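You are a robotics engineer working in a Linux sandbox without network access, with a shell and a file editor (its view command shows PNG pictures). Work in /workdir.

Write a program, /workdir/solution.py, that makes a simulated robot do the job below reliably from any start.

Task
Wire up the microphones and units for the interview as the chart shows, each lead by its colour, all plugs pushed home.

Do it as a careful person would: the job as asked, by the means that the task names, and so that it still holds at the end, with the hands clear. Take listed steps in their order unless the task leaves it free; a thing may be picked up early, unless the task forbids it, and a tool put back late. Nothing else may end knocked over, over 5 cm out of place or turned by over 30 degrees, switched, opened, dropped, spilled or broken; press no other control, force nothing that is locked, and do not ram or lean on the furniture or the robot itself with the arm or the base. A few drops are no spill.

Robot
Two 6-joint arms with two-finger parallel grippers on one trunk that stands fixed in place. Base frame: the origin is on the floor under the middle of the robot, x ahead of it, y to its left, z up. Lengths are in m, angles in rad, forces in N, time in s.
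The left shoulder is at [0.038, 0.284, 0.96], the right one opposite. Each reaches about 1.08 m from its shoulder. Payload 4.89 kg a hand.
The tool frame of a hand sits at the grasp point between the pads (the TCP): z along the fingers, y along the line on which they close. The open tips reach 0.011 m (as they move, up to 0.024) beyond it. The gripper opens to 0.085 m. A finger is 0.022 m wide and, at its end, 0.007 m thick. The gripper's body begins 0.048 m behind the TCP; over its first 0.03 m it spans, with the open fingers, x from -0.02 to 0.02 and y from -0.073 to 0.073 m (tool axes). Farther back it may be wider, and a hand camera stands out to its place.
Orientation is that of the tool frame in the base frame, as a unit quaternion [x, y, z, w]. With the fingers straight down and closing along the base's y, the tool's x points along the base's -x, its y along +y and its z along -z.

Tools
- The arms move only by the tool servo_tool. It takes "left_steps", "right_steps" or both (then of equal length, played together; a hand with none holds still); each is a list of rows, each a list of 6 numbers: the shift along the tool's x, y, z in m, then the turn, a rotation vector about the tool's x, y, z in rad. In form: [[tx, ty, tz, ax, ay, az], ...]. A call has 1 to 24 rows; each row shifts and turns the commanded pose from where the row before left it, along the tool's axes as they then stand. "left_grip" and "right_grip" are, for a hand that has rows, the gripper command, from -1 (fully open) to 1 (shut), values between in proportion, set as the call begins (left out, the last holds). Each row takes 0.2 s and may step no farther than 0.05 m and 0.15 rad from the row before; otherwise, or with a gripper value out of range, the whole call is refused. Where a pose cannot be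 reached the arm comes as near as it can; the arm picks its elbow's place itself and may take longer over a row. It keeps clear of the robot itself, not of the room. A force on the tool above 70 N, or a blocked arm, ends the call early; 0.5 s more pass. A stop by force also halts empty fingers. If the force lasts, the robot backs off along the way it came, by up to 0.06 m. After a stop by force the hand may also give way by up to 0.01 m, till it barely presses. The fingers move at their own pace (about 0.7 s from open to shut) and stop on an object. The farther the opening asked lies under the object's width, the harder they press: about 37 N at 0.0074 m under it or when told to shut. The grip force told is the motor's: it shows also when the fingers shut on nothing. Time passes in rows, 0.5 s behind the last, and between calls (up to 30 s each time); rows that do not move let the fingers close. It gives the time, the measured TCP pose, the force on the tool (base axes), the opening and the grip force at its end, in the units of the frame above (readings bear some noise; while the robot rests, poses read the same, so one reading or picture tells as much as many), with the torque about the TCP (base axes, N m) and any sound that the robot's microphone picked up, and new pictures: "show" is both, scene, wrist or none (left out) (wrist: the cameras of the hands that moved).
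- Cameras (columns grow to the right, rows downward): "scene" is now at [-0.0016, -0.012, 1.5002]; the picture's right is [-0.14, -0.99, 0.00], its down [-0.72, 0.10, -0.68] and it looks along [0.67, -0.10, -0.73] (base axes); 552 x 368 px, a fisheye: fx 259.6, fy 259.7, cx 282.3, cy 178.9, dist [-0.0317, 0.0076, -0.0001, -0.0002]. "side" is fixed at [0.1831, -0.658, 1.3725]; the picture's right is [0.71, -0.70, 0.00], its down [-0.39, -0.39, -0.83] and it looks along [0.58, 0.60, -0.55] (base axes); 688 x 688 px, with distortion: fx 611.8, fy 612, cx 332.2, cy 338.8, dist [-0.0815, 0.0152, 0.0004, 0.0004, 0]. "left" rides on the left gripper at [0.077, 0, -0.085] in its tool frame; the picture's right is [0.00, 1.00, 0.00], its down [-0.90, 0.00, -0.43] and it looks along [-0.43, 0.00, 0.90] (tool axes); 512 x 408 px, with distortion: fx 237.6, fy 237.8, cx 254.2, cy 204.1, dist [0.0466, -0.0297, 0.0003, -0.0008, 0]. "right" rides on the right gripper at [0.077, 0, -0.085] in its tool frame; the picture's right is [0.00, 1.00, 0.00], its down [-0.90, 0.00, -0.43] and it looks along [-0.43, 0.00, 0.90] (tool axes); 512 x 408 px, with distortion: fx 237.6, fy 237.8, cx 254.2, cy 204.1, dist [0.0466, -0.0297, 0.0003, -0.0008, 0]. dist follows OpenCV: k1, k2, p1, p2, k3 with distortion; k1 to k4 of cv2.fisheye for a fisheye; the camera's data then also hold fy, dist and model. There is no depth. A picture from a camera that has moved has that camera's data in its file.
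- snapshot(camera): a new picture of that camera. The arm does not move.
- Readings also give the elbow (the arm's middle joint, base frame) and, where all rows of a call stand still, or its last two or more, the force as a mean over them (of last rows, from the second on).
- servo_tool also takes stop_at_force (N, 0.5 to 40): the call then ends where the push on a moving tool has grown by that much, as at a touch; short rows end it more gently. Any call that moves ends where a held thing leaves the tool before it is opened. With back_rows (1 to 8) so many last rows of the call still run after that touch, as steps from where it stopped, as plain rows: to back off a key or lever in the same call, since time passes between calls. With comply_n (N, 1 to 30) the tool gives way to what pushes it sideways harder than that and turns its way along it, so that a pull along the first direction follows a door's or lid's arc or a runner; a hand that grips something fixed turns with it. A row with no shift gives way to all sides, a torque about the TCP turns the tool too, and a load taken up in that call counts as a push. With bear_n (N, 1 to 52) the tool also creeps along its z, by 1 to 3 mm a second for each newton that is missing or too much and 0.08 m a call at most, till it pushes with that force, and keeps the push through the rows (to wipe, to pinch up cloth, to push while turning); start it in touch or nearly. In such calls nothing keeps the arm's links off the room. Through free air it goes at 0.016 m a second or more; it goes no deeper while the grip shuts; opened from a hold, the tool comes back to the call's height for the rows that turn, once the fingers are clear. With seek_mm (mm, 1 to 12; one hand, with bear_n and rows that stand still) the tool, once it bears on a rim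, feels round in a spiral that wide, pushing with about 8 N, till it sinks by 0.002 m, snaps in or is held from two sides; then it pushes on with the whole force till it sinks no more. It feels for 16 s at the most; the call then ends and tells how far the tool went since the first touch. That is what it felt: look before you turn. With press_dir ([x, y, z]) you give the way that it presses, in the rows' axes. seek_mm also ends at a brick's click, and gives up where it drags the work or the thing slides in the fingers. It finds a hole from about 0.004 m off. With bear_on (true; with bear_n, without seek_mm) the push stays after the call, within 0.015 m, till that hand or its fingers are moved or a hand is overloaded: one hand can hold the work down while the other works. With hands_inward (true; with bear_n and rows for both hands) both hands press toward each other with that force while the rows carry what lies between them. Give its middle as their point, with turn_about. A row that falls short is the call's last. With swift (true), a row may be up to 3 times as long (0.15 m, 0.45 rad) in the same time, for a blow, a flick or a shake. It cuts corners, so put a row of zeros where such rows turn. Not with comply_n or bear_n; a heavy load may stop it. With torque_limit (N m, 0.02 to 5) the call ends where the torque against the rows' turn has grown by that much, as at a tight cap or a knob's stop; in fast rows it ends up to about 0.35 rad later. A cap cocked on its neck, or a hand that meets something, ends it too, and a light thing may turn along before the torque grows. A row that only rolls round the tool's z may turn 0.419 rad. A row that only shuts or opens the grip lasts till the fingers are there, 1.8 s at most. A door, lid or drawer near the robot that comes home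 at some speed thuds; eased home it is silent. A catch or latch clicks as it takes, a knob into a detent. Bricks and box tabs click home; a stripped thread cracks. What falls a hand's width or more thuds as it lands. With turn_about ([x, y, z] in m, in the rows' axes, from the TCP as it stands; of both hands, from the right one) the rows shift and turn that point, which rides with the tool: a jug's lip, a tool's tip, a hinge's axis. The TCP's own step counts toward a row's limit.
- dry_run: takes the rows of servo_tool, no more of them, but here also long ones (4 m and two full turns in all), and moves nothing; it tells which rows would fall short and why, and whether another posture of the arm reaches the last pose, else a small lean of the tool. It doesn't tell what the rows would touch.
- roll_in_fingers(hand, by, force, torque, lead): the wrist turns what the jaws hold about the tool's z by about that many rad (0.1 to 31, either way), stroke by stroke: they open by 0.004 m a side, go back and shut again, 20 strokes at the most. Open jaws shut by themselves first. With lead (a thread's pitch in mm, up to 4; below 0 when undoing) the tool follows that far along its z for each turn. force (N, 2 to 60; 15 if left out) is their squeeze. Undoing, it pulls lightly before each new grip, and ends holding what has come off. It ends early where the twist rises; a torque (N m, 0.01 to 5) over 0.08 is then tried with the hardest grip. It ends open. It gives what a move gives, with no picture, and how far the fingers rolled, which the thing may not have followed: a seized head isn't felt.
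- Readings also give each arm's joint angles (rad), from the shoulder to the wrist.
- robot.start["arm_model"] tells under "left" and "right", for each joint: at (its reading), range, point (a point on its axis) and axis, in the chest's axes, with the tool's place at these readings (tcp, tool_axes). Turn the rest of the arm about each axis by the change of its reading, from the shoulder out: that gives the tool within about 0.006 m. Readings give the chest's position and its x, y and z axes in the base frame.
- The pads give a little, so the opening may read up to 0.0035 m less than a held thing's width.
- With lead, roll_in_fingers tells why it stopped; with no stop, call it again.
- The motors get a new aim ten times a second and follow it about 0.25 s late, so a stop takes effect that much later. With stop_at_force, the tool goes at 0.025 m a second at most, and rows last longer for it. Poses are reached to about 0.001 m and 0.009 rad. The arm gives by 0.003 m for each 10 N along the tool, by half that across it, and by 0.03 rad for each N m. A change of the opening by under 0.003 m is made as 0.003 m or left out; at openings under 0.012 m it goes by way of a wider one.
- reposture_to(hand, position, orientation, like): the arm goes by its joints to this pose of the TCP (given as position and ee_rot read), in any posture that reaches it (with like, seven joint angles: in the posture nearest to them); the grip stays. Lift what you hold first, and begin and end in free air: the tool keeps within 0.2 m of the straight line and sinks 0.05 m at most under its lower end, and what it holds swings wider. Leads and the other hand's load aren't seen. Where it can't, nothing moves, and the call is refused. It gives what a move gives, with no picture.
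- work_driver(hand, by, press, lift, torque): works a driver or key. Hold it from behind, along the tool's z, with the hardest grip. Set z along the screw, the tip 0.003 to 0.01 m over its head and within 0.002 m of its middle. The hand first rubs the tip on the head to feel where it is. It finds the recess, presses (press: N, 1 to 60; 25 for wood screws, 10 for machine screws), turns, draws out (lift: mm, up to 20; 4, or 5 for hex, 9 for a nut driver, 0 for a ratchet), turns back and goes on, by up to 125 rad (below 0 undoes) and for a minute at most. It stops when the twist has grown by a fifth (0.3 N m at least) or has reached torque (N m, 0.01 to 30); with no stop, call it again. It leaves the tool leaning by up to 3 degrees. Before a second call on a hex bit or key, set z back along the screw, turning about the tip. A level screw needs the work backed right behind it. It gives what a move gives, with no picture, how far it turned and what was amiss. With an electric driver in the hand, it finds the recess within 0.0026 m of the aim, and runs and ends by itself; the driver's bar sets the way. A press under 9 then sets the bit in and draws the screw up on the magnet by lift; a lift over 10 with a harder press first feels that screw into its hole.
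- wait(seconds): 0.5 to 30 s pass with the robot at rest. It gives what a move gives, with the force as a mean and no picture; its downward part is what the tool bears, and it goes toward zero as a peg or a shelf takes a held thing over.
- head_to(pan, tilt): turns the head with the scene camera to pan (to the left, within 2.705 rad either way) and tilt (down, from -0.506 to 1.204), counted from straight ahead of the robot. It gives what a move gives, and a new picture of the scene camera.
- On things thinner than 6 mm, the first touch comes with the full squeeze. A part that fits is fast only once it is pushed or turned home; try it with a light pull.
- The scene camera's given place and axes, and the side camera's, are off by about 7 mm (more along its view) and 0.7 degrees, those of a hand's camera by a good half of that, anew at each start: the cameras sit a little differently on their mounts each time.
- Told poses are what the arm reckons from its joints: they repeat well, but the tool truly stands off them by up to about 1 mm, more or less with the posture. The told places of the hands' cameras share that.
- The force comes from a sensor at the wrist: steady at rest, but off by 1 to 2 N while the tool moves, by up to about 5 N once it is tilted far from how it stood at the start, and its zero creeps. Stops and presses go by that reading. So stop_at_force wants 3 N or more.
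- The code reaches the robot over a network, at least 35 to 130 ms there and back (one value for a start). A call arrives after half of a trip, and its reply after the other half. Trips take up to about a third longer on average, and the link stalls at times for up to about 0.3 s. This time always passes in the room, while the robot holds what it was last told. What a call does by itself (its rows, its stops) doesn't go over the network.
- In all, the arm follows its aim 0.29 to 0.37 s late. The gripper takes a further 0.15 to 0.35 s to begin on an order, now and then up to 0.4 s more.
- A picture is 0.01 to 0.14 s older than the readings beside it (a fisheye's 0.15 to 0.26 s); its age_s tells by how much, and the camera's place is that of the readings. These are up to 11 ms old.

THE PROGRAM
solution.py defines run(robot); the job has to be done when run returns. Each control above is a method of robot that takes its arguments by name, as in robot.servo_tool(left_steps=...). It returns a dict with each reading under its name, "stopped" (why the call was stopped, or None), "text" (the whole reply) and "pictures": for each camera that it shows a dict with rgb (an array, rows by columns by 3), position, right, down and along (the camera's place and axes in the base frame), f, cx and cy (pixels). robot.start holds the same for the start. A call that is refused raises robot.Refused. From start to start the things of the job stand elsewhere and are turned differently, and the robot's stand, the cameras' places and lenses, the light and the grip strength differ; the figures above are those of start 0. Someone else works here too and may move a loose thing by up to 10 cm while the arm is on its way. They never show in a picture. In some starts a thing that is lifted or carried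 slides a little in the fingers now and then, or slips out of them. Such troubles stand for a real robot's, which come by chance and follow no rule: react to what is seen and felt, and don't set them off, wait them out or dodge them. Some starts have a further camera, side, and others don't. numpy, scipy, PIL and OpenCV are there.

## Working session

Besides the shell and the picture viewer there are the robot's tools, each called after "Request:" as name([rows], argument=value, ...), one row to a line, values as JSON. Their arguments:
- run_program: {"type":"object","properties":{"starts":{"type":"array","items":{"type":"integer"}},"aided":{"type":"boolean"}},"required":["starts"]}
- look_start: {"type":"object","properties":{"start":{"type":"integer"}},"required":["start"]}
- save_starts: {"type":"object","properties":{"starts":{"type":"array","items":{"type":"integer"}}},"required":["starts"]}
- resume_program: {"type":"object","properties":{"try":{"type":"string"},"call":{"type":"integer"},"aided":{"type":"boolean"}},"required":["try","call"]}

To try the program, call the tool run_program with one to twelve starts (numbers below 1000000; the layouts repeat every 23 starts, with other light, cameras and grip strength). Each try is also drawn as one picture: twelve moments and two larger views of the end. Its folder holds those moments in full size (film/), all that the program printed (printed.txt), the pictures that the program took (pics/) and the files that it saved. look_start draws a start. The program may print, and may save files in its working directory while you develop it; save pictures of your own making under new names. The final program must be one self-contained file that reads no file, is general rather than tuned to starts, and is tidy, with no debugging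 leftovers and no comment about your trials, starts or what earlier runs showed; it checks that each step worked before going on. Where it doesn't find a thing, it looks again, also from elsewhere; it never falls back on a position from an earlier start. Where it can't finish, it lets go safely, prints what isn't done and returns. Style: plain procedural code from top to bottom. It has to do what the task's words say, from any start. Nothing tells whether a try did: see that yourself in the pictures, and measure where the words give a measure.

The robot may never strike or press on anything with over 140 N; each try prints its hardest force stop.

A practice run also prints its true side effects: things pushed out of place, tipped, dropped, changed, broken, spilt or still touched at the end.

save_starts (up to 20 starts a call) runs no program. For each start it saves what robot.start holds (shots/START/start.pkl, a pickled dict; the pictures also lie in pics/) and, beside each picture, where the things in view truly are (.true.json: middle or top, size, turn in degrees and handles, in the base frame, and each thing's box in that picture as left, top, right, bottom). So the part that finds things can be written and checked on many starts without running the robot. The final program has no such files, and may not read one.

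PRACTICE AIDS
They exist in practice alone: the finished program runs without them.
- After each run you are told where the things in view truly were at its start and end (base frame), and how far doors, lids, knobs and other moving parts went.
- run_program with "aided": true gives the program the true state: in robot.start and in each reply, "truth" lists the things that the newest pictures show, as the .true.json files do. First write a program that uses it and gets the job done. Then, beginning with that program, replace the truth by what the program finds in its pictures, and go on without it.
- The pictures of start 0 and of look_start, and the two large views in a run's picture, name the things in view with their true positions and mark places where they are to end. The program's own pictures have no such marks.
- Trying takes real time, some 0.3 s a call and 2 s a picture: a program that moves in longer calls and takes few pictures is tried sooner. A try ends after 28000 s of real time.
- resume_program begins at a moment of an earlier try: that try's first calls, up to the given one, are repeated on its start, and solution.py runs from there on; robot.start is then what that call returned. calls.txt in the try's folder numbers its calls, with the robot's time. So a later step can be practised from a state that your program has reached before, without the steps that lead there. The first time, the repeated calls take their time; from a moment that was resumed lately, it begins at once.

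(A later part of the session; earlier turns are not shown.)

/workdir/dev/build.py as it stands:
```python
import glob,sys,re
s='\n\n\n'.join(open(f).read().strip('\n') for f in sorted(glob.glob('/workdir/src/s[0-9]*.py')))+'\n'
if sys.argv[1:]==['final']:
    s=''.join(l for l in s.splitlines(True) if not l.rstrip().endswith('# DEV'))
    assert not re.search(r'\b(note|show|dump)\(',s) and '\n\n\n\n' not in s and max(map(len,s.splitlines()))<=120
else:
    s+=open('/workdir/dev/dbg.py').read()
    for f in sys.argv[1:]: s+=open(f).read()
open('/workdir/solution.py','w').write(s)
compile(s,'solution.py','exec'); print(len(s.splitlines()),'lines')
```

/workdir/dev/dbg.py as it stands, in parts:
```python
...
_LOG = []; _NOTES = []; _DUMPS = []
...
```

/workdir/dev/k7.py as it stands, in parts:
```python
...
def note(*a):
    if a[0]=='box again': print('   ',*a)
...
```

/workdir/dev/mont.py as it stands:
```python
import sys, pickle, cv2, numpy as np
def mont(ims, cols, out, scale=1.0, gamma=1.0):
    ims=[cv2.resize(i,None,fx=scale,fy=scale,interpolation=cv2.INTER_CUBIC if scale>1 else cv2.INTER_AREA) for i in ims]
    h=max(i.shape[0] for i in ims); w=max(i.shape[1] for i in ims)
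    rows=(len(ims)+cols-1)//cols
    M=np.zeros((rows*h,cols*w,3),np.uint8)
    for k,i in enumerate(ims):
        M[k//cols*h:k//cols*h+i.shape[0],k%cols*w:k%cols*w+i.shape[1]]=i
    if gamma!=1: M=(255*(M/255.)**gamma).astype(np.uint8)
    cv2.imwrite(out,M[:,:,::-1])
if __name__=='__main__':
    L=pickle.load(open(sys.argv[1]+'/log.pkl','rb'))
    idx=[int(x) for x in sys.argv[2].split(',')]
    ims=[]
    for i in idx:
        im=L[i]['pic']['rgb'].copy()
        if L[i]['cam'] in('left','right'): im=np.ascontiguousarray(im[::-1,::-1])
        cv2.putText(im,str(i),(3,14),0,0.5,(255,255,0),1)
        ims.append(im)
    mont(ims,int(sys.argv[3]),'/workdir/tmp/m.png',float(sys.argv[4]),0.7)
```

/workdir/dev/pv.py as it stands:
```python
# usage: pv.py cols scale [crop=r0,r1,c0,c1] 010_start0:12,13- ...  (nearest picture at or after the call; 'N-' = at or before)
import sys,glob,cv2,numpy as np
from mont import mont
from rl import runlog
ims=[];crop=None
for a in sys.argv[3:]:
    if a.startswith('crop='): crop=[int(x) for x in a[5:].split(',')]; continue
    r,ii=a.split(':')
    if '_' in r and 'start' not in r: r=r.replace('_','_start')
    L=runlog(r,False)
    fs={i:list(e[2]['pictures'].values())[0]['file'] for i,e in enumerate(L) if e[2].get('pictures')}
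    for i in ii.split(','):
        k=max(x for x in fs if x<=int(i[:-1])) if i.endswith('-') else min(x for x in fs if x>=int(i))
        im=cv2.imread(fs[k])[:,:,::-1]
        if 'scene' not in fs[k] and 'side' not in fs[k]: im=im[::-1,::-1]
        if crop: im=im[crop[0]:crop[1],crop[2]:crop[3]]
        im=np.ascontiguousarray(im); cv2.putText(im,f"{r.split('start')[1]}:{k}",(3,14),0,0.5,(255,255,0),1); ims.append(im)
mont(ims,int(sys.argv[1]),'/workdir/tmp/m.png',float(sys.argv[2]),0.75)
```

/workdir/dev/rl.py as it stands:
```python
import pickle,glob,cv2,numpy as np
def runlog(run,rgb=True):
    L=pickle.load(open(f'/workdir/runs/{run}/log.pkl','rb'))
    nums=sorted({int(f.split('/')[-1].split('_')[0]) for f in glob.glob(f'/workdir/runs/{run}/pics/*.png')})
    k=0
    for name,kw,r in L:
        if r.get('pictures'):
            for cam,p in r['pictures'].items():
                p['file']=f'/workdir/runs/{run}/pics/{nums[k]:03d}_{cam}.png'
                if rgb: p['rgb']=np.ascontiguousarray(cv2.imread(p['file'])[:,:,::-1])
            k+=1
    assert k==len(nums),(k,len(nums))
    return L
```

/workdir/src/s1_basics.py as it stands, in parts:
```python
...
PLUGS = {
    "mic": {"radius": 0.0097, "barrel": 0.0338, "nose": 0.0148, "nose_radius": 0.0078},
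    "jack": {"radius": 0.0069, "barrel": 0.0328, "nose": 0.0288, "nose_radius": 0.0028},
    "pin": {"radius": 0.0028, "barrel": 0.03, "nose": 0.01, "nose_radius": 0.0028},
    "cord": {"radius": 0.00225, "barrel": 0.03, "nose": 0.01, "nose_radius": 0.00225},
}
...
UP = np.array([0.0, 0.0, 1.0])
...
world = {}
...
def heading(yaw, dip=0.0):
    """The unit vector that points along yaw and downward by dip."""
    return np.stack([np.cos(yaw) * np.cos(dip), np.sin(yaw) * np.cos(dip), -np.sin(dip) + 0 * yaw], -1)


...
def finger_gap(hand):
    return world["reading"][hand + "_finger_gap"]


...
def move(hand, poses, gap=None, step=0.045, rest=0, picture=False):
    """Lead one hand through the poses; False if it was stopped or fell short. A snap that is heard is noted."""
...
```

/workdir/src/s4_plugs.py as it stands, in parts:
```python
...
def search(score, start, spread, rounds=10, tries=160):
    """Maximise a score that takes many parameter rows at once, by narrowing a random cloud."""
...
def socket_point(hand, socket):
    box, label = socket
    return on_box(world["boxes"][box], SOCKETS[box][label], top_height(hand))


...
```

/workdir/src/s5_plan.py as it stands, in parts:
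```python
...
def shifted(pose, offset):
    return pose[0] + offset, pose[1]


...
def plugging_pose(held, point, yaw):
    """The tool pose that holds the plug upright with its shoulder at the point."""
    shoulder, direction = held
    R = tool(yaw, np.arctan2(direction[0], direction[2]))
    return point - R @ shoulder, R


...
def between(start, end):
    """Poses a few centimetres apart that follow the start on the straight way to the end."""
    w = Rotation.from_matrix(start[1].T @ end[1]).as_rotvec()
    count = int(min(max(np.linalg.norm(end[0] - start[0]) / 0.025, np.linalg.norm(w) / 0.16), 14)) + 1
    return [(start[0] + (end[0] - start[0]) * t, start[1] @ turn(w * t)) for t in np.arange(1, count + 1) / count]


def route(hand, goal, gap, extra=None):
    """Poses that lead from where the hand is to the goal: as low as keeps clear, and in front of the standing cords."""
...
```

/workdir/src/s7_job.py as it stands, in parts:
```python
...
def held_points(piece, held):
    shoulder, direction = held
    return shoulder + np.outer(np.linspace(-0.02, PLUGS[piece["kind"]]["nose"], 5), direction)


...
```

View /workdir/tmp/m.png

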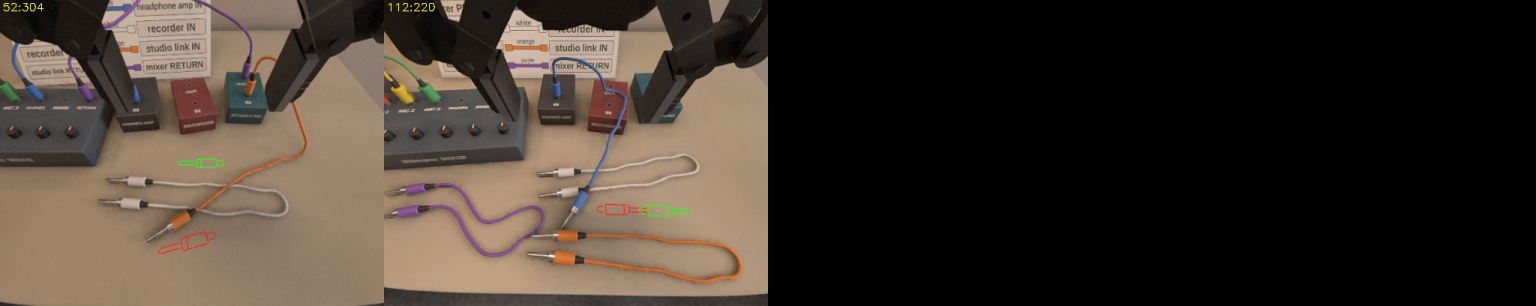

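```bash
cd /workdir && cat > dev/fault.py <<'E'

# ---- practice-only fault injection ----
_F = {}
def _faults():
    if not _F:
        g = np.random.default_rng(int(abs(np.sum(_LOG[0][2]['left_position'])) * 1e4))
        k = g.permutation(14) + 1
        _F.update(g=g, n=0, m=0, drops=set(k[:2]), plug=k[2], box=g.choice([1, 3, 5, 7, 8, 10, 12]))
    return _F
_line_up = line_up
def line_up(hand, plug, held, socket, yaw):
    F = _faults(); F['n'] += 1
    if F['n'] in F['drops']:
        point, nose = socket_point(hand, socket), PLUGS[plug['kind']]['nose']
        before = shifted(plugging_pose(held, point + (nose + 0.048) * UP, yaw), -0.07 * heading(yaw))
        stops = [world['aim'][hand]] + route(hand, before, finger_gap(hand), held_points(plug, held)) + [plugging_pose(held, point + (nose + 0.048) * UP, yaw)]
        poses = [p for a, b in zip(stops, stops[1:]) for p in between(a, b)]
        k = F['g'].integers(len(poses))
        move(hand, poses[:k + 1]); move(hand, [], 0.035, rest=5); move(hand, [], 0.0)
        note('FAULT drop', k + 1, len(poses), np.round(world['aim'][hand][0], 3))
        return None, None
    return _line_up(hand, plug, held, socket, yaw)
_plug_in = plug_in
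def plug_in(hand, plug, grasp, socket, views):
    F = _faults(); F['m'] += 1; g = F['g']
    if F['m'] == F['plug']:
        d = np.array([g.uniform(-0.04, -0.015), g.uniform(-0.04, 0.04), 0]); note('FAULT plug', np.round(d, 3))
        plug = {**plug, 'shoulder': plug['shoulder'] + d}; grasp = {**grasp, 'pose': shifted(grasp['pose'], d)}
    if F['m'] >= F['box'] and socket[0] != 'mixer' and not any(s[0] == socket[0] for s in world['seated']):
        F['box'] = 99; x, y, yaw = world['boxes'][socket[0]]
        d = g.uniform(-0.09, -0.02) if hand == 'left' else g.choice([-1, 1]) * g.uniform(0.02, 0.08), g.uniform(-0.025, 0.025), g.uniform(-0.3, 0.3)
        world['boxes'][socket[0]] = (x + d[0], y + d[1], yaw + d[2]); note('FAULT box', socket, np.round(d, 3))
    return _plug_in(hand, plug, grasp, socket, views)
E
python3 dev/build.py dev/fault.py; cp -r src old/src_v6
```

```text
1798 lines
```

Request:
run_program(starts=[92,93,94,95,96,97,98,99,100,101,102,103])

```text
start 92: the program ran to its end; ended at 918 s after 469 calls; force stops 0; side effects: none; picture: runs/015_start92/film.png
truly, at the start (base frame, m): red patch lead middle [0.812, 0.305, 0.744]; red microphone plug middle [0.789, 0.163, 0.75], turned 179.0 degrees; red microphone plug middle [0.827, 0.162, 0.75], turned -1.0 degrees; yellow patch lead middle [0.735, 0.288, 0.744]; yellow microphone plug middle [0.718, 0.146, 0.75], turned 0.0 degrees; yellow microphone plug middle [0.752, 0.146, 0.75], turned -180.0 degrees; green patch lead middle [0.663, 0.281, 0.744]; green microphone plug middle [0.644, 0.139, 0.75], turned -1.0 degrees; green microphone plug middle [0.675, 0.138, 0.75], turned 179.0 degrees; blue patch lead middle [0.799, -0.383, 0.743]; blue jack plug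 middle [0.788, -0.246, 0.747], turned -3.0 degrees; blue jack plug middle [0.823, -0.248, 0.747], turned 176.0 degrees; white patch lead middle [0.739, -0.401, 0.743]; white jack plug middle [0.717, -0.265, 0.747], turned -179.0 degrees; white jack plug middle [0.752, -0.263, 0.747], turned 2.0 degrees; orange patch lead middle [0.635, -0.374, 0.743]
truly, at the end (base frame, m): red patch lead middle [0.932, 0.108, 0.922]; red microphone plug middle [0.87, 0.072, 0.8], turned 125.0 degrees; red microphone plug middle [0.893, 0.16, 0.8], turned -163.0 degrees; yellow patch lead middle [0.878, 0.155, 0.833]; yellow microphone plug middle [0.871, 0.028, 0.8], turned -85.0 degrees; yellow microphone plug middle [0.878, 0.252, 0.8], turned 35.0 degrees; green patch lead middle [0.851, 0.183, 0.847]; green microphone plug middle [0.871, -0.016, 0.8], turned 151.0 degrees; green microphone plug middle [0.872, 0.358, 0.8], turned -173.0 degrees; blue patch lead middle [0.898, -0.148, 0.906]; blue jack plug middle [0.871, -0.06, 0.791], turned 52.0 degrees; blue jack plug middle [0.884, -0.235, 0.791], turned -1.0 degrees; white patch lead middle [0.866, -0.221, 0.889]; white jack plug middle [0.872, -0.104, 0.791], turned 83.0 degrees; white jack plug middle [0.895, -0.333, 0.791], turned 3.0 degrees; orange patch lead middle [0.942, -0.41, 0.907]
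CPU 112 END 918 seated 14 {'---': 19, 'PINCH': 1, 'cone': 1, 'SHORT': 0, 'box again': 4, 'HEARD': 0, 'GONE': 0, 'UPRIGHT': 0, 'no clear': 0}

start 93: the program ran to its end; ended at 917 s after 460 calls; force stops 0; side effects: none; picture: runs/015_start93/film.png
truly, at the start (base frame, m): red patch lead middle [0.81, 0.356, 0.744]; red microphone plug middle [0.787, 0.213, 0.75], turned 179.0 degrees; red microphone plug middle [0.826, 0.212, 0.75], turned -1.0 degrees; yellow patch lead middle [0.735, 0.338, 0.744]; yellow microphone plug middle [0.718, 0.196, 0.75], turned 0.0 degrees; yellow microphone plug middle [0.752, 0.196, 0.75], turned -180.0 degrees; green patch lead middle [0.676, 0.388, 0.744]; green microphone plug middle [0.644, 0.248, 0.75], turned -7.0 degrees; green microphone plug middle [0.675, 0.245, 0.75], turned 173.0 degrees; blue patch lead middle [0.854, -0.318, 0.774]; blue jack plug middle [0.806, -0.207, 0.747], turned -177.0 degrees; blue jack plug middle [0.839, -0.204, 0.747], turned 5.0 degrees; white patch lead middle [0.725, -0.369, 0.744]; white jack plug middle [0.715, -0.231, 0.747], turned 180.0 degrees; white jack plug middle [0.752, -0.232, 0.747], turned 175.0 degrees; orange patch lead middle [0.682, -0.373, 0.744]
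truly, at the end (base frame, m): red patch lead middle [0.857, 0.227, 0.819]; red microphone plug middle [0.895, 0.118, 0.8], turned 84.0 degrees; red microphone plug middle [0.889, 0.217, 0.8], turned -175.0 degrees; yellow patch lead middle [0.858, 0.216, 0.831]; yellow microphone plug middle [0.9, 0.074, 0.8], turned 113.0 degrees; yellow microphone plug middle [0.882, 0.306, 0.8], turned -180.0 degrees; green patch lead middle [0.887, 0.228, 0.855]; green microphone plug middle [0.904, 0.031, 0.8], turned 133.0 degrees; green microphone plug middle [0.91, 0.407, 0.8], turned -165.0 degrees; blue patch lead middle [0.907, -0.104, 0.85]; blue jack plug middle [0.909, -0.014, 0.791], turned 75.0 degrees; blue jack plug middle [0.915, -0.204, 0.791], turned -8.0 degrees; white patch lead middle [0.884, -0.204, 0.856]; white jack plug middle [0.913, -0.058, 0.791], turned -165.0 degrees; white jack plug middle [0.874, -0.295, 0.791], turned 103.0 degrees; orange patch lead middle [0.904, -0.303, 0.854]
CPU 112 END 917 seated 14 {'---': 20, 'PINCH': 3, 'cone': 0, 'SHORT': 0, 'box again': 2, 'HEARD': 0, 'GONE': 0, 'UPRIGHT': 0, 'no clear': 0}

start 94: the program ran to its end; ended at 981 s after 474 calls; force stops 0; side effects: none; picture: runs/015_start94/film.png
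truly, at the start (base frame, m): red patch lead middle [0.805, 0.289, 0.744]; red microphone plug middle [0.786, 0.146, 0.75], turned 180.0 degrees; red microphone plug middle [0.824, 0.146, 0.75], turned 0.0 degrees; yellow patch lead middle [0.735, 0.288, 0.744]; yellow microphone plug middle [0.718, 0.146, 0.75], turned 0.0 degrees; yellow microphone plug middle [0.752, 0.146, 0.75], turned -180.0 degrees; green patch lead middle [0.696, 0.339, 0.745]; green microphone plug middle [0.638, 0.206, 0.75], turned 163.0 degrees; green microphone plug middle [0.672, 0.197, 0.75], turned 168.0 degrees; blue patch lead middle [0.811, -0.377, 0.743]; blue jack plug middle [0.787, -0.241, 0.747], turned 3.0 degrees; blue jack plug middle [0.822, -0.24, 0.747], turned -178.0 degrees; white patch lead middle [0.735, -0.379, 0.743]; white jack plug middle [0.718, -0.242, 0.747], turned 179.0 degrees; white jack plug middle [0.752, -0.242, 0.747], turned 0.0 degrees; orange patch lead middle [0.664, -0.428, 0.743]
truly, at the end (base frame, m): red patch lead middle [0.905, 0.183, 0.838]; red microphone plug middle [0.89, 0.144, 0.8], turned -167.0 degrees; red microphone plug middle [0.892, 0.062, 0.8], turned 8.0 degrees; yellow patch lead middle [0.882, 0.164, 0.837]; yellow microphone plug middle [0.891, 0.018, 0.8], turned 90.0 degrees; yellow microphone plug middle [0.943, 0.244, 0.8], turned 169.0 degrees; green patch lead middle [0.899, 0.18, 0.854]; green microphone plug middle [0.889, -0.025, 0.801], turned -173.0 degrees; green microphone plug middle [0.949, 0.355, 0.8], turned 174.0 degrees; blue patch lead middle [0.899, -0.157, 0.909]; blue jack plug middle [0.887, -0.07, 0.791], turned 70.0 degrees; blue jack plug middle [0.899, -0.242, 0.791], turned 9.0 degrees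; white patch lead middle [0.851, -0.248, 0.833]; white jack plug middle [0.886, -0.114, 0.792], turned 57.0 degrees; white jack plug middle [0.88, -0.342, 0.791], turned -9.0 degrees; orange patch lead middle [0.885, -0.426, 0.807]
CPU 116 END 981 seated 14 {'---': 20, 'PINCH': 2, 'cone': 1, 'SHORT': 0, 'box again': 3, 'HEARD': 0, 'GONE': 0, 'UPRIGHT': 0, 'no clear': 0}

start 95: the program ran to its end; ended at 867 s after 441 calls; force stops 0; side effects: none; picture: runs/015_start95/film.png
truly, at the start (base frame, m): red patch lead middle [0.805, 0.339, 0.744]; red microphone plug middle [0.786, 0.196, 0.75], turned 180.0 degrees; red microphone plug middle [0.824, 0.196, 0.75], turned 0.0 degrees; yellow patch lead middle [0.735, 0.338, 0.744]; yellow microphone plug middle [0.718, 0.196, 0.75], turned 0.0 degrees; yellow microphone plug middle [0.752, 0.196, 0.75], turned -180.0 degrees; green patch lead middle [0.672, 0.372, 0.744]; green microphone plug middle [0.647, 0.231, 0.75], turned -4.0 degrees; green microphone plug middle [0.678, 0.229, 0.75], turned 176.0 degrees; blue patch lead middle [0.805, -0.329, 0.743]; blue jack plug middle [0.787, -0.192, 0.747], turned 0.0 degrees; blue jack plug middle [0.823, -0.192, 0.747], turned 179.0 degrees; white patch lead middle [0.74, -0.32, 0.743]; white jack plug middle [0.716, -0.184, 0.747], turned -178.0 degrees; white jack plug middle [0.751, -0.182, 0.747], turned 3.0 degrees; orange patch lead middle [0.641, -0.309, 0.743]
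truly, at the end (base frame, m): red patch lead middle [0.87, 0.175, 0.932]; red microphone plug middle [0.871, 0.12, 0.8], turned 117.0 degrees; red microphone plug middle [0.898, 0.205, 0.8], turned -153.0 degrees; yellow patch lead middle [0.84, 0.215, 0.815]; yellow microphone plug middle [0.872, 0.076, 0.8], turned 178.0 degrees; yellow microphone plug middle [0.873, 0.31, 0.8], turned 178.0 degrees; green patch lead middle [0.86, 0.232, 0.839]; green microphone plug middle [0.874, 0.032, 0.8], turned 96.0 degrees; green microphone plug middle [0.899, 0.395, 0.8], turned 169.0 degrees; blue patch lead middle [0.894, -0.109, 0.9]; blue jack plug middle [0.876, -0.013, 0.791], turned 66.0 degrees; blue jack plug middle [0.94, -0.191, 0.791], turned -3.0 degrees; white patch lead middle [0.875, -0.197, 0.819]; white jack plug middle [0.878, -0.057, 0.792], turned 82.0 degrees; white jack plug middle [0.871, -0.287, 0.791], turned 10.0 degrees; orange patch lead middle [0.937, -0.36, 0.91]
CPU 107 END 867 seated 14 {'---': 19, 'PINCH': 1, 'cone': 0, 'SHORT': 0, 'box again': 3, 'HEARD': 0, 'GONE': 0, 'UPRIGHT': 0, 'no clear': 0}

start 96: the program ran to its end; ended at 900 s after 457 calls; force stops 0; side effects: none; picture: runs/015_start96/film.png
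truly, at the start (base frame, m): red patch lead middle [0.805, 0.289, 0.744]; red microphone plug middle [0.786, 0.146, 0.75], turned 180.0 degrees; red microphone plug middle [0.824, 0.146, 0.75], turned 0.0 degrees; yellow patch lead middle [0.735, 0.288, 0.744]; yellow microphone plug middle [0.718, 0.146, 0.75], turned 0.0 degrees; yellow microphone plug middle [0.752, 0.146, 0.75], turned -180.0 degrees; green patch lead middle [0.668, 0.351, 0.744]; green microphone plug middle [0.645, 0.209, 0.75], turned -3.0 degrees; green microphone plug middle [0.676, 0.207, 0.75], turned 177.0 degrees; blue patch lead middle [0.81, -0.379, 0.743]; blue jack plug middle [0.799, -0.243, 0.747], turned 1.0 degrees; blue jack plug middle [0.834, -0.242, 0.747], turned -180.0 degrees; white patch lead middle [0.708, -0.4, 0.744]; white jack plug middle [0.719, -0.264, 0.747], turned 170.0 degrees; white jack plug middle [0.754, -0.267, 0.747], turned 167.0 degrees; orange patch lead middle [0.668, -0.397, 0.744]
truly, at the end (base frame, m): red patch lead middle [0.908, 0.148, 0.842]; red microphone plug middle [0.877, 0.072, 0.8], turned 100.0 degrees; red microphone plug middle [0.893, 0.16, 0.8], turned 79.0 degrees; yellow patch lead middle [0.859, 0.17, 0.837]; yellow microphone plug middle [0.88, 0.028, 0.801], turned 113.0 degrees; yellow microphone plug middle [0.925, 0.267, 0.8], turned -176.0 degrees; green patch lead middle [0.875, 0.183, 0.858]; green microphone plug middle [0.885, -0.016, 0.8], turned 130.0 degrees; green microphone plug middle [0.909, 0.361, 0.8], turned 165.0 degrees; blue patch lead middle [0.902, -0.157, 0.904]; blue jack plug middle [0.889, -0.06, 0.791], turned 77.0 degrees; blue jack plug middle [0.912, -0.25, 0.791], turned 2.0 degrees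; white patch lead middle [0.867, -0.256, 0.845]; white jack plug middle [0.893, -0.103, 0.791], turned -172.0 degrees; white jack plug middle [0.871, -0.346, 0.791], turned 101.0 degrees; orange patch lead middle [0.877, -0.354, 0.847]
CPU 108 END 900 seated 14 {'---': 19, 'PINCH': 1, 'cone': 1, 'SHORT': 0, 'box again': 3, 'HEARD': 0, 'GONE': 0, 'UPRIGHT': 0, 'no clear': 0}

start 97: the program ran to its end; ended at 893 s after 457 calls; force stops 0; side effects: none; picture: runs/015_start97/film.png
truly, at the start (base frame, m): red patch lead middle [0.805, 0.289, 0.744]; red microphone plug middle [0.786, 0.146, 0.75], turned 180.0 degrees; red microphone plug middle [0.824, 0.146, 0.75], turned 0.0 degrees; yellow patch lead middle [0.735, 0.288, 0.744]; yellow microphone plug middle [0.718, 0.146, 0.75], turned 0.0 degrees; yellow microphone plug middle [0.752, 0.146, 0.75], turned -180.0 degrees; green patch lead middle [0.628, 0.327, 0.744]; green microphone plug middle [0.634, 0.184, 0.75], turned 8.0 degrees; green microphone plug middle [0.664, 0.188, 0.75], turned -172.0 degrees; blue patch lead middle [0.808, -0.392, 0.743]; blue jack plug middle [0.79, -0.255, 0.747], turned 0.0 degrees; blue jack plug middle [0.825, -0.255, 0.747], turned 179.0 degrees; white patch lead middle [0.727, -0.406, 0.743]; white jack plug middle [0.712, -0.268, 0.747], turned 178.0 degrees; white jack plug middle [0.747, -0.269, 0.747], turned -1.0 degrees; orange patch lead middle [0.647, -0.387, 0.743]
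truly, at the end (base frame, m): red patch lead middle [0.923, 0.11, 0.927]; red microphone plug middle [0.875, 0.062, 0.8], turned 123.0 degrees; red microphone plug middle [0.889, 0.16, 0.8], turned -165.0 degrees; yellow patch lead middle [0.861, 0.166, 0.822]; yellow microphone plug middle [0.876, 0.018, 0.8], turned 114.0 degrees; yellow microphone plug middle [0.891, 0.253, 0.8], turned 167.0 degrees; green patch lead middle [0.866, 0.174, 0.858]; green microphone plug middle [0.878, -0.026, 0.8], turned 146.0 degrees; green microphone plug middle [0.896, 0.357, 0.8], turned 170.0 degrees; blue patch lead middle [0.918, -0.159, 0.901]; blue jack plug middle [0.891, -0.248, 0.791], turned -11.0 degrees; blue jack plug middle [0.879, -0.07, 0.791], turned -41.0 degrees; white patch lead middle [0.861, -0.248, 0.857]; white jack plug middle [0.881, -0.114, 0.791], turned 78.0 degrees; white jack plug middle [0.911, -0.348, 0.791], turned -9.0 degrees; orange patch lead middle [0.9, -0.414, 0.833]
CPU 118 END 893 seated 14 {'---': 19, 'PINCH': 2, 'cone': 1, 'SHORT': 0, 'box again': 3, 'HEARD': 0, 'GONE': 0, 'UPRIGHT': 0, 'no clear': 0}

start 98: the program ran to its end; ended at 962 s after 478 calls; force stops 0; side effects: none; picture: runs/015_start98/film.png
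truly, at the start (base frame, m): red patch lead middle [0.805, 0.289, 0.744]; red microphone plug middle [0.786, 0.146, 0.75], turned 180.0 degrees; red microphone plug middle [0.824, 0.146, 0.75], turned 0.0 degrees; yellow patch lead middle [0.735, 0.288, 0.744]; yellow microphone plug middle [0.718, 0.146, 0.75], turned 0.0 degrees; yellow microphone plug middle [0.752, 0.146, 0.75], turned -180.0 degrees; green patch lead middle [0.655, 0.312, 0.744]; green microphone plug middle [0.632, 0.17, 0.75], turned -3.0 degrees; green microphone plug middle [0.663, 0.168, 0.75], turned 177.0 degrees; blue patch lead middle [0.805, -0.379, 0.743]; blue jack plug middle [0.787, -0.242, 0.747], turned 0.0 degrees; blue jack plug middle [0.823, -0.242, 0.747], turned 179.0 degrees; white patch lead middle [0.724, -0.38, 0.743]; white jack plug middle [0.715, -0.242, 0.747], turned 176.0 degrees; white jack plug middle [0.75, -0.244, 0.747], turned -3.0 degrees; orange patch lead middle [0.642, -0.398, 0.743]
truly, at the end (base frame, m): red patch lead middle [0.917, 0.11, 0.935]; red microphone plug middle [0.893, 0.064, 0.8], turned 109.0 degrees; red microphone plug middle [0.896, 0.146, 0.8], turned -159.0 degrees; yellow patch lead middle [0.861, 0.168, 0.814]; yellow microphone plug middle [0.893, 0.02, 0.8], turned 138.0 degrees; yellow microphone plug middle [0.872, 0.26, 0.8], turned 176.0 degrees; green patch lead middle [0.878, 0.181, 0.855]; green microphone plug middle [0.894, -0.024, 0.8], turned -172.0 degrees; green microphone plug middle [0.9, 0.361, 0.8], turned 173.0 degrees; blue patch lead middle [0.899, -0.192, 0.827]; blue jack plug middle [0.893, -0.069, 0.791], turned -153.0 degrees; blue jack plug middle [0.889, -0.241, 0.791], turned 176.0 degrees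; white patch lead middle [0.871, -0.25, 0.833]; white jack plug middle [0.893, -0.113, 0.792], turned 102.0 degrees; white jack plug middle [0.886, -0.347, 0.791], turned -1.0 degrees; orange patch lead middle [0.932, -0.401, 0.917]
CPU 121 END 962 seated 14 {'---': 20, 'PINCH': 2, 'cone': 1, 'SHORT': 0, 'box again': 3, 'HEARD': 0, 'GONE': 0, 'UPRIGHT': 0, 'no clear': 0}

start 99: the program ran to its end; ended at 2034 s after 964 calls; force stops 0; side effects: none; picture: runs/015_start99/film.png
truly, at the start (base frame, m): red patch lead middle [0.821, 0.296, 0.744]; red microphone plug middle [0.796, 0.153, 0.75], turned 178.0 degrees; red microphone plug middle [0.835, 0.152, 0.75], turned -2.0 degrees; yellow patch lead middle [0.731, 0.288, 0.744]; yellow microphone plug middle [0.719, 0.145, 0.75], turned 2.0 degrees; yellow microphone plug middle [0.753, 0.146, 0.75], turned -178.0 degrees; green patch lead middle [0.65, 0.315, 0.744]; green microphone plug middle [0.641, 0.172, 0.75], turned 3.0 degrees; green microphone plug middle [0.672, 0.173, 0.75], turned -177.0 degrees; blue patch lead middle [0.804, -0.404, 0.743]; blue jack plug middle [0.795, -0.266, 0.747], turned -3.0 degrees; blue jack plug middle [0.83, -0.268, 0.747], turned 176.0 degrees; white patch lead middle [0.728, -0.376, 0.744]; white jack plug middle [0.719, -0.238, 0.747], turned 176.0 degrees; white jack plug middle [0.754, -0.24, 0.747], turned 175.0 degrees; orange patch lead middle [0.684, -0.415, 0.745]
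truly, at the end (base frame, m): red patch lead middle [0.936, 0.112, 0.924]; red microphone plug middle [0.876, 0.071, 0.8], turned 122.0 degrees; red microphone plug middle [0.902, 0.166, 0.8], turned -164.0 degrees; yellow patch lead middle [0.896, 0.136, 0.835]; yellow microphone plug middle [0.879, 0.027, 0.8], turned 13.0 degrees; yellow microphone plug middle [0.898, 0.262, 0.8], turned 34.0 degrees; green patch lead middle [0.864, 0.184, 0.853]; green microphone plug middle [0.881, -0.017, 0.8], turned 129.0 degrees; green microphone plug middle [0.879, 0.365, 0.8], turned 167.0 degrees; blue patch lead middle [0.882, -0.184, 0.894]; blue jack plug middle [0.884, -0.061, 0.791], turned 55.0 degrees; blue jack plug middle [0.892, -0.246, 0.791], turned -1.0 degrees; white patch lead middle [0.882, -0.257, 0.833]; white jack plug middle [0.886, -0.105, 0.791], turned -47.0 degrees; white jack plug middle [0.907, -0.346, 0.791], turned -118.0 degrees; orange patch lead middle [0.894, -0.366, 0.835]
Not done: the white lead is not in recorder IN.
CPU 273 END 2034 seated 13 {'---': 47, 'PINCH': 4, 'cone': 3, 'SHORT': 14, 'box again': 5, 'HEARD': 1, 'GONE': 1, 'UPRIGHT': 1, 'no clear': 8}

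start 100: the program ran to its end; ended at 880 s after 454 calls; force stops 0; side effects: none; picture: runs/015_start100/film.png
truly, at the start (base frame, m): red patch lead middle [0.805, 0.289, 0.744]; red microphone plug middle [0.786, 0.146, 0.75], turned 180.0 degrees; red microphone plug middle [0.824, 0.146, 0.75], turned 0.0 degrees; yellow patch lead middle [0.735, 0.288, 0.744]; yellow microphone plug middle [0.718, 0.146, 0.75], turned 0.0 degrees; yellow microphone plug middle [0.752, 0.146, 0.75], turned -180.0 degrees; green patch lead middle [0.638, 0.298, 0.744]; green microphone plug middle [0.634, 0.155, 0.75], turned 5.0 degrees; green microphone plug middle [0.665, 0.157, 0.75], turned -175.0 degrees; blue patch lead middle [0.8, -0.382, 0.743]; blue jack plug middle [0.793, -0.244, 0.747], turned -4.0 degrees; blue jack plug middle [0.828, -0.247, 0.747], turned 175.0 degrees; white patch lead middle [0.738, -0.362, 0.743]; white jack plug middle [0.716, -0.226, 0.747], turned -179.0 degrees; white jack plug middle [0.751, -0.225, 0.747], turned 2.0 degrees; orange patch lead middle [0.643, -0.374, 0.743]
truly, at the end (base frame, m): red patch lead middle [0.952, 0.122, 0.913]; red microphone plug middle [0.898, 0.066, 0.8], turned 97.0 degrees; red microphone plug middle [0.885, 0.148, 0.8], turned -156.0 degrees; yellow patch lead middle [0.883, 0.172, 0.831]; yellow microphone plug middle [0.9, 0.022, 0.8], turned 140.0 degrees; yellow microphone plug middle [0.94, 0.26, 0.8], turned 172.0 degrees; green patch lead middle [0.89, 0.166, 0.854]; green microphone plug middle [0.903, -0.022, 0.8], turned 91.0 degrees; green microphone plug middle [0.893, 0.36, 0.8], turned -4.0 degrees; blue patch lead middle [0.896, -0.194,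 0.837]; blue jack plug middle [0.893, -0.245, 0.791], turned -3.0 degrees; blue jack plug middle [0.906, -0.066, 0.791], turned -178.0 degrees; white patch lead middle [0.886, -0.241, 0.832]; white jack plug middle [0.909, -0.111, 0.792], turned 82.0 degrees; white jack plug middle [0.871, -0.336, 0.791], turned 1.0 degrees; orange patch lead middle [0.887, -0.408, 0.903]
CPU 104 END 880 seated 14 {'---': 19, 'PINCH': 1, 'cone': 0, 'SHORT': 0, 'box again': 3, 'HEARD': 0, 'GONE': 0, 'UPRIGHT': 0, 'no clear': 0}

start 101: the program ran to its end; ended at 860 s after 430 calls; force stops 0; side effects: none; picture: runs/015_start101/film.png
truly, at the start (base frame, m): red patch lead middle [0.817, 0.339, 0.744]; red microphone plug middle [0.789, 0.197, 0.75], turned 176.0 degrees; red microphone plug middle [0.828, 0.195, 0.75], turned -4.0 degrees; yellow patch lead middle [0.735, 0.338, 0.744]; yellow microphone plug middle [0.718, 0.196, 0.75], turned 0.0 degrees; yellow microphone plug middle [0.752, 0.196, 0.75], turned -180.0 degrees; green patch lead middle [0.652, 0.387, 0.744]; green microphone plug middle [0.643, 0.244, 0.75], turned 3.0 degrees; green microphone plug middle [0.674, 0.245, 0.75], turned -177.0 degrees; blue patch lead middle [0.814, -0.343, 0.743]; blue jack plug middle [0.792, -0.21, 0.747], turned 10.0 degrees; blue jack plug middle [0.827, -0.204, 0.747], turned -171.0 degrees; white patch lead middle [0.727, -0.331, 0.743]; white jack plug middle [0.715, -0.193, 0.747], turned 177.0 degrees; white jack plug middle [0.75, -0.194, 0.747], turned -2.0 degrees; orange patch lead middle [0.642, -0.338, 0.743]
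truly, at the end (base frame, m): red patch lead middle [0.953, 0.159, 0.92]; red microphone plug middle [0.896, 0.114, 0.801], turned 137.0 degrees; red microphone plug middle [0.899, 0.198, 0.8], turned -155.0 degrees; yellow patch lead middle [0.879, 0.216, 0.823]; yellow microphone plug middle [0.895, 0.07, 0.8], turned 129.0 degrees; yellow microphone plug middle [0.924, 0.303, 0.8], turned 178.0 degrees; green patch lead middle [0.889, 0.22, 0.848]; green microphone plug middle [0.894, 0.026, 0.8], turned 125.0 degrees; green microphone plug middle [0.92, 0.387, 0.8], turned 174.0 degrees; blue patch lead middle [0.88, -0.121, 0.892]; blue jack plug middle [0.894, -0.018, 0.792], turned 34.0 degrees; blue jack plug middle [0.935, -0.193, 0.791], turned -56.0 degrees; white patch lead middle [0.869, -0.2, 0.829]; white jack plug middle [0.893, -0.062, 0.792], turned 78.0 degrees; white jack plug middle [0.896, -0.295, 0.791], turned -12.0 degrees; orange patch lead middle [0.909, -0.379, 0.83]
CPU 102 END 860 seated 14 {'---': 18, 'PINCH': 1, 'cone': 1, 'SHORT': 0, 'box again': 2, 'HEARD': 1, 'GONE': 0, 'UPRIGHT': 0, 'no clear': 0}

start 102: the program ran to its end; ended at 902 s after 452 calls; force stops 0; side effects: none; picture: runs/015_start102/film.png
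truly, at the start (base frame, m): red patch lead middle [0.805, 0.289, 0.744]; red microphone plug middle [0.786, 0.146, 0.75], turned 180.0 degrees; red microphone plug middle [0.824, 0.146, 0.75], turned 0.0 degrees; yellow patch lead middle [0.735, 0.288, 0.744]; yellow microphone plug middle [0.718, 0.146, 0.75], turned 0.0 degrees; yellow microphone plug middle [0.752, 0.146, 0.75], turned -180.0 degrees; green patch lead middle [0.644, 0.283, 0.744]; green microphone plug middle [0.629, 0.14, 0.75], turned 0.0 degrees; green microphone plug middle [0.66, 0.14, 0.75], turned -180.0 degrees; blue patch lead middle [0.824, -0.392, 0.743]; blue jack plug middle [0.794, -0.258, 0.747], turned 6.0 degrees; blue jack plug middle [0.829, -0.255, 0.747], turned 8.0 degrees; white patch lead middle [0.726, -0.425, 0.743]; white jack plug middle [0.722, -0.287, 0.747], turned 174.0 degrees; white jack plug middle [0.757, -0.29, 0.747], turned -5.0 degrees; orange patch lead middle [0.62, -0.396, 0.743]
truly, at the end (base frame, m): red patch lead middle [0.816, 0.165, 0.847]; red microphone plug middle [0.866, 0.072, 0.8], turned 151.0 degrees; red microphone plug middle [0.887, 0.16, 0.8], turned -155.0 degrees; yellow patch lead middle [0.832, 0.165, 0.859]; yellow microphone plug middle [0.87, 0.028, 0.8], turned 147.0 degrees; yellow microphone plug middle [0.893, 0.247, 0.8], turned -179.0 degrees; green patch lead middle [0.85, 0.178, 0.845]; green microphone plug middle [0.874, -0.015, 0.8], turned 141.0 degrees; green microphone plug middle [0.879, 0.346, 0.8], turned -169.0 degrees; blue patch lead middle [0.93, -0.146, 0.893]; blue jack plug middle [0.878, -0.06, 0.791], turned 67.0 degrees; blue jack plug middle [0.905, -0.242, 0.791], turned -4.0 degrees;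 white patch lead middle [0.857, -0.245, 0.83]; white jack plug middle [0.882, -0.104, 0.792], turned 89.0 degrees; white jack plug middle [0.876, -0.344, 0.791], turned -1.0 degrees; orange patch lead middle [0.885, -0.411, 0.895]
CPU 108 END 902 seated 14 {'---': 19, 'PINCH': 1, 'cone': 1, 'SHORT': 0, 'box again': 3, 'HEARD': 1, 'GONE': 0, 'UPRIGHT': 0, 'no clear': 0}

start 103: the program ran to its end; ended at 856 s after 441 calls; force stops 0; side effects: none; picture: runs/015_start103/film.png
truly, at the start (base frame, m): red patch lead middle [0.805, 0.189, 0.744]; red microphone plug middle [0.786, 0.046, 0.75], turned 180.0 degrees; red microphone plug middle [0.824, 0.046, 0.75], turned 0.0 degrees; yellow patch lead middle [0.735, 0.188, 0.744]; yellow microphone plug middle [0.718, 0.046, 0.75], turned 0.0 degrees; yellow microphone plug middle [0.752, 0.046, 0.75], turned -180.0 degrees; green patch lead middle [0.638, 0.193, 0.744]; green microphone plug middle [0.633, 0.049, 0.75], turned 4.0 degrees; green microphone plug middle [0.665, 0.051, 0.75], turned -176.0 degrees; blue patch lead middle [0.805, -0.479, 0.743]; blue jack plug middle [0.787, -0.342, 0.747], turned 0.0 degrees; blue jack plug middle [0.823, -0.342, 0.747], turned 179.0 degrees; white patch lead middle [0.747, -0.519, 0.743]; white jack plug middle [0.718, -0.384, 0.747], turned -176.0 degrees; white jack plug middle [0.753, -0.381, 0.747], turned 5.0 degrees; orange patch lead middle [0.652, -0.505, 0.743]
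truly, at the end (base frame, m): red patch lead middle [0.845, 0.064, 0.818]; red microphone plug middle [0.893, 0.06, 0.8], turned 171.0 degrees; red microphone plug middle [0.906, -0.032, 0.8], turned -3.0 degrees; yellow patch lead middle [0.863, 0.064, 0.824]; yellow microphone plug middle [0.91, -0.076, 0.8], turned 133.0 degrees; yellow microphone plug middle [0.891, 0.152, 0.8], turned -176.0 degrees; green patch lead middle [0.89, 0.083, 0.861]; green microphone plug middle [0.914, -0.12, 0.8], turned 109.0 degrees; green microphone plug middle [0.893, 0.266, 0.8], turned -167.0 degrees; blue patch lead middle [0.949, -0.261, 0.891]; blue jack plug middle [0.918, -0.164, 0.791], turned 59.0 degrees; blue jack plug middle [0.893, -0.345, 0.791], turned 10.0 degrees; white patch lead middle [0.887, -0.324, 0.885]; white jack plug middle [0.923, -0.207, 0.791], turned 100.0 degrees; white jack plug middle [0.879, -0.445, 0.791], turned -8.0 degrees; orange patch lead middle [0.944, -0.529, 0.895]
CPU 102 END 856 seated 14 {'---': 18, 'PINCH': 0, 'cone': 0, 'SHORT': 0, 'box again': 3, 'HEARD': 1, 'GONE': 0, 'UPRIGHT': 0, 'no clear': 0}
```

```bash
cd /workdir; python3 dev/ns.py 015 99 | sed 's/<[0-9]* stands in[^>]*>//g' | grep -v -E "^[0-9]+ [a-z]+: seen [0-9.,]+ close [^<]*SNAP[0-9]+ *$" | cut -c1-420 | awk '/close None/{n++; if(n>4) next} {print}'; grep -E "stands in \('recorder', 'IN" runs/015_start99/notes.txt | head; grep -h -E "HEARD" runs/015_*/notes.txt
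```

```text
===== 99
67 yellow: seen 1.10,1.09 close 0.753 0.131 0.75 y-88 d0 f 1.09 | guest 1 OUT L45 R0 9.0 29.4 0.15 0.47 |t-0.1 g19.2 <81 FAULT drop 10 17 [0.794 0.235 0.857]> <81 resting [0.786 0.171 0.75 ] 270 0.17> <85 box again guest 1 [ 0.919  0.261 -0.07 ] [[1.122, 1.122, 0.919, 0.261, -0.07], [1.082, 1.122, 0.919, 0.261, -0>
85 yellow: seen 1.10,1.08 close 0.811 0.186 0.754 y-138 d24 A 1.06 | guest 1 OUT L45 R7 9.0 29.4 0.26 0.58 <89 FAULT plug [-0.029  0.005  0.   ]> g0.0
96 yellow: seen 1.10,1.03 close 0.815 0.177 0.752 y-132 d14 A 1.09 | guest 1 OUT L31 R13 9.0 29.4 0.52 1.41 <100 FAULT box ('guest 1', 'OUT') [-0.068  0.012  0.273]> g19.6 ih [0.9 0. -2.2 0.3] 0.92 yaw0 c0.16 try8.5 . ih [0.5 2.8 2.6 -0. ] 1.0 <118 cone 0.0032 [-2.3 -2.2 -0.1]> .  <124 HEARD thud> <125 box again guest 1 [0.851 0.274 0.203] [[0.43, 0.43, 0.862, 0.263, 0.099], [1.079, 1.119, 0.919, 0.262, -0.059]>
292 purple: seen 1.09 close 0.713 -0.023 0.747 y114 d-0 f 1.10 <296 PINCH True ('jack [ 0.713 -0.023  0.747] yaw 114 dip -0 flat 1.10', 'lean -20 roll 0 depth 6.2 gap 23.8 cost 0> |t-0.3 g13.6 <303 resting [ 0.681 -0.023  0.747] 90 0.22>
308 purple: seen 1.10 close 0.67 -0.032 0.747 y127 d-0 f 1.10 | link RETURN L45 R0 6.1 23.8 0.00 0.35 |t-0.4 g14.0 <322 FAULT drop 15 18 [ 0.889 -0.443  0.896]> <323 resting [0.681 0.008 0.747] 90 0.44> <330 box again link [ 0.946 -0.444  0.035] [[1.098, 1.098, 0.945, -0.443, 0.035], [1.056, 1.096, 0.945, -0.444, 0.0>
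377 orange: seen 0.98 close 0.723 -0.364 0.747 y142 d-0 f 1.09 | recorder OUT L45 R-7 3.8 19.8 1.24 1.59 |t-0.7 g14.0 ih [-0.8 0.3 0.7 0.6] 1.08 yaw0 c0.91 try5.6 . . . . . ih [-0.1 -0.2 1.8 0.1] 0.72 <405 cone 0.0084 [ 2.8 -0.8 -0.4]> . . . . . . . .  <419 box again recorder [ 0.927 -0.348 -0.07 ] [[0.896, 0.896, 0.928, -0.348, -0.07], [0.856, 0.896, 0.927, -0.348,>
419 orange: seen 1.04 close 0.96 -0.352 0.788 y-86 d90 A 0.97 <423 UPRIGHT ('recorder', 'OUT')> <427 cone 0.0076 [ 3.5 -1.1 -0.1]> . . . . SNAP28 
436 white: seen 1.05,0.92 close 0.757 -0.255 0.747 y140 d8 A 1.06 <440 PINCH False ('pin [ 0.728 -0.231  0.742] yaw 140 dip 8 AIR 1.06', 'lean 0 roll 0 depth 2.1 gap 15.6 cost 0.10'> |t-0.5 g0.0
449 white: seen 1.04,0.95 close 0.757 -0.255 0.747 y140 d8 A 1.06 <453 PINCH False ('pin [ 0.728 -0.231  0.742] yaw 140 dip 8 AIR 1.06', 'lean 0 roll 0 depth 1.7 gap 15.6 cost 0.16'> |t-0.4 g0.0
462 white: seen 1.05,0.88 close 0.756 -0.256 0.747 y141 d7 A 1.06 <466 PINCH False ('cord [ 0.822 -0.318  0.772] yaw 148 dip 9 AIR 0.00', 'lean 0 roll 0 depth 5.0 gap 18.5 cost 0.03> g3.6 <472 resting [ 0.726 -0.276  0.747] 90 0.45>
502 white: seen 1.05 close 0.748 -0.299 0.747 y94 d-0 f 1.03 | mixer MAIN L45 R0 6.1 23.8 0.00 0.35 |t-0.3 g14.0 ih [0.3 0.6 0. -0. ] 1.17 yaw0 c0.91 try5.7 . . SNAP15            <532 box again recorder [ 0.928 -0.348 -0.07 ] [[0.851, 0.677, 0.927, -0.348, -0.07], [0.81, 0.676, 0.926, -0.348, >  <532 GONE ('recorder', 'IN')>       
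535 white: seen 0.74 close None
553 white: seen 0.73 close None
569 white: seen 0.74 close None
587 white: seen 0.74 close None
[502 1009s] stands in ('recorder', 'IN') 0.84
[527 1054s] stands in ('recorder', 'IN') 0.19
[528 1056s] stands in ('recorder', 'IN') 0.41
[529 1058s] stands in ('recorder', 'IN') 0.43
[530 1060s] stands in ('recorder', 'IN') 0.43
[532 1064s] stands in ('recorder', 'IN') 0.44
[208 433s] HEARD thud
[323 657s] HEARD thud
[220 429s] HEARD thud
[124 255s] HEARD thud
```

```bash
cd /workdir && python3 dev/pv.py 3 1.0 015_99:502,527,528,529,530,531; grep -h "stands in" runs/01[45]_*/notes.txt | python3 -c "
import sys,re,collections,numpy as np
D=collections.defaultdict(list)
for l in sys.stdin:
    m=re.search(r'stands in (\(.*\)) (.*)',l); D[m.group(1)].append(max(float(x) for x in re.findall(r'-?\d+\.?\d*',m.group(2))))
for k,v in D.items(): print(k,len(v),np.round(np.percentile(v,[0,10,25,50,90]),2))
"
```

```text
('host', 'OUT') 52 [0.47 0.62 0.7  0.99 1.1 ]
('mixer', 'MIC 1') 52 [1.   1.04 1.06 1.08 1.1 ]
('guest 1', 'OUT') 57 [0.04 0.51 0.77 0.87 1.06]
('mixer', 'MIC 2') 52 [0.97 0.99 1.03 1.05 1.09]
('guest 2', 'OUT') 52 [0.68 0.88 0.96 1.04 1.1 ]
('mixer', 'MIC 3') 52 [0.99 1.02 1.04 1.07 1.1 ]
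('amp', 'IN') 53 [0.34 0.74 0.92 1.02 1.09]
('mixer', 'PHONES') 52 [0.83 0.98 1.02 1.06 1.1 ]
('mixer', 'RETURN') 52 [0.71 0.84 1.02 1.08 1.1 ]
('link', 'RETURN') 60 [0.   0.39 1.   1.04 1.08]
('link', 'IN') 52 [0.67 0.89 0.98 1.02 1.06]
('recorder', 'OUT') 53 [0.49 0.67 0.93 1.05 1.08]
('recorder', 'IN') 57 [0.19 0.38 0.59 0.7  0.89]
('mixer', 'MAIN') 52 [0.36 0.55 0.66 0.76 1.04]
```

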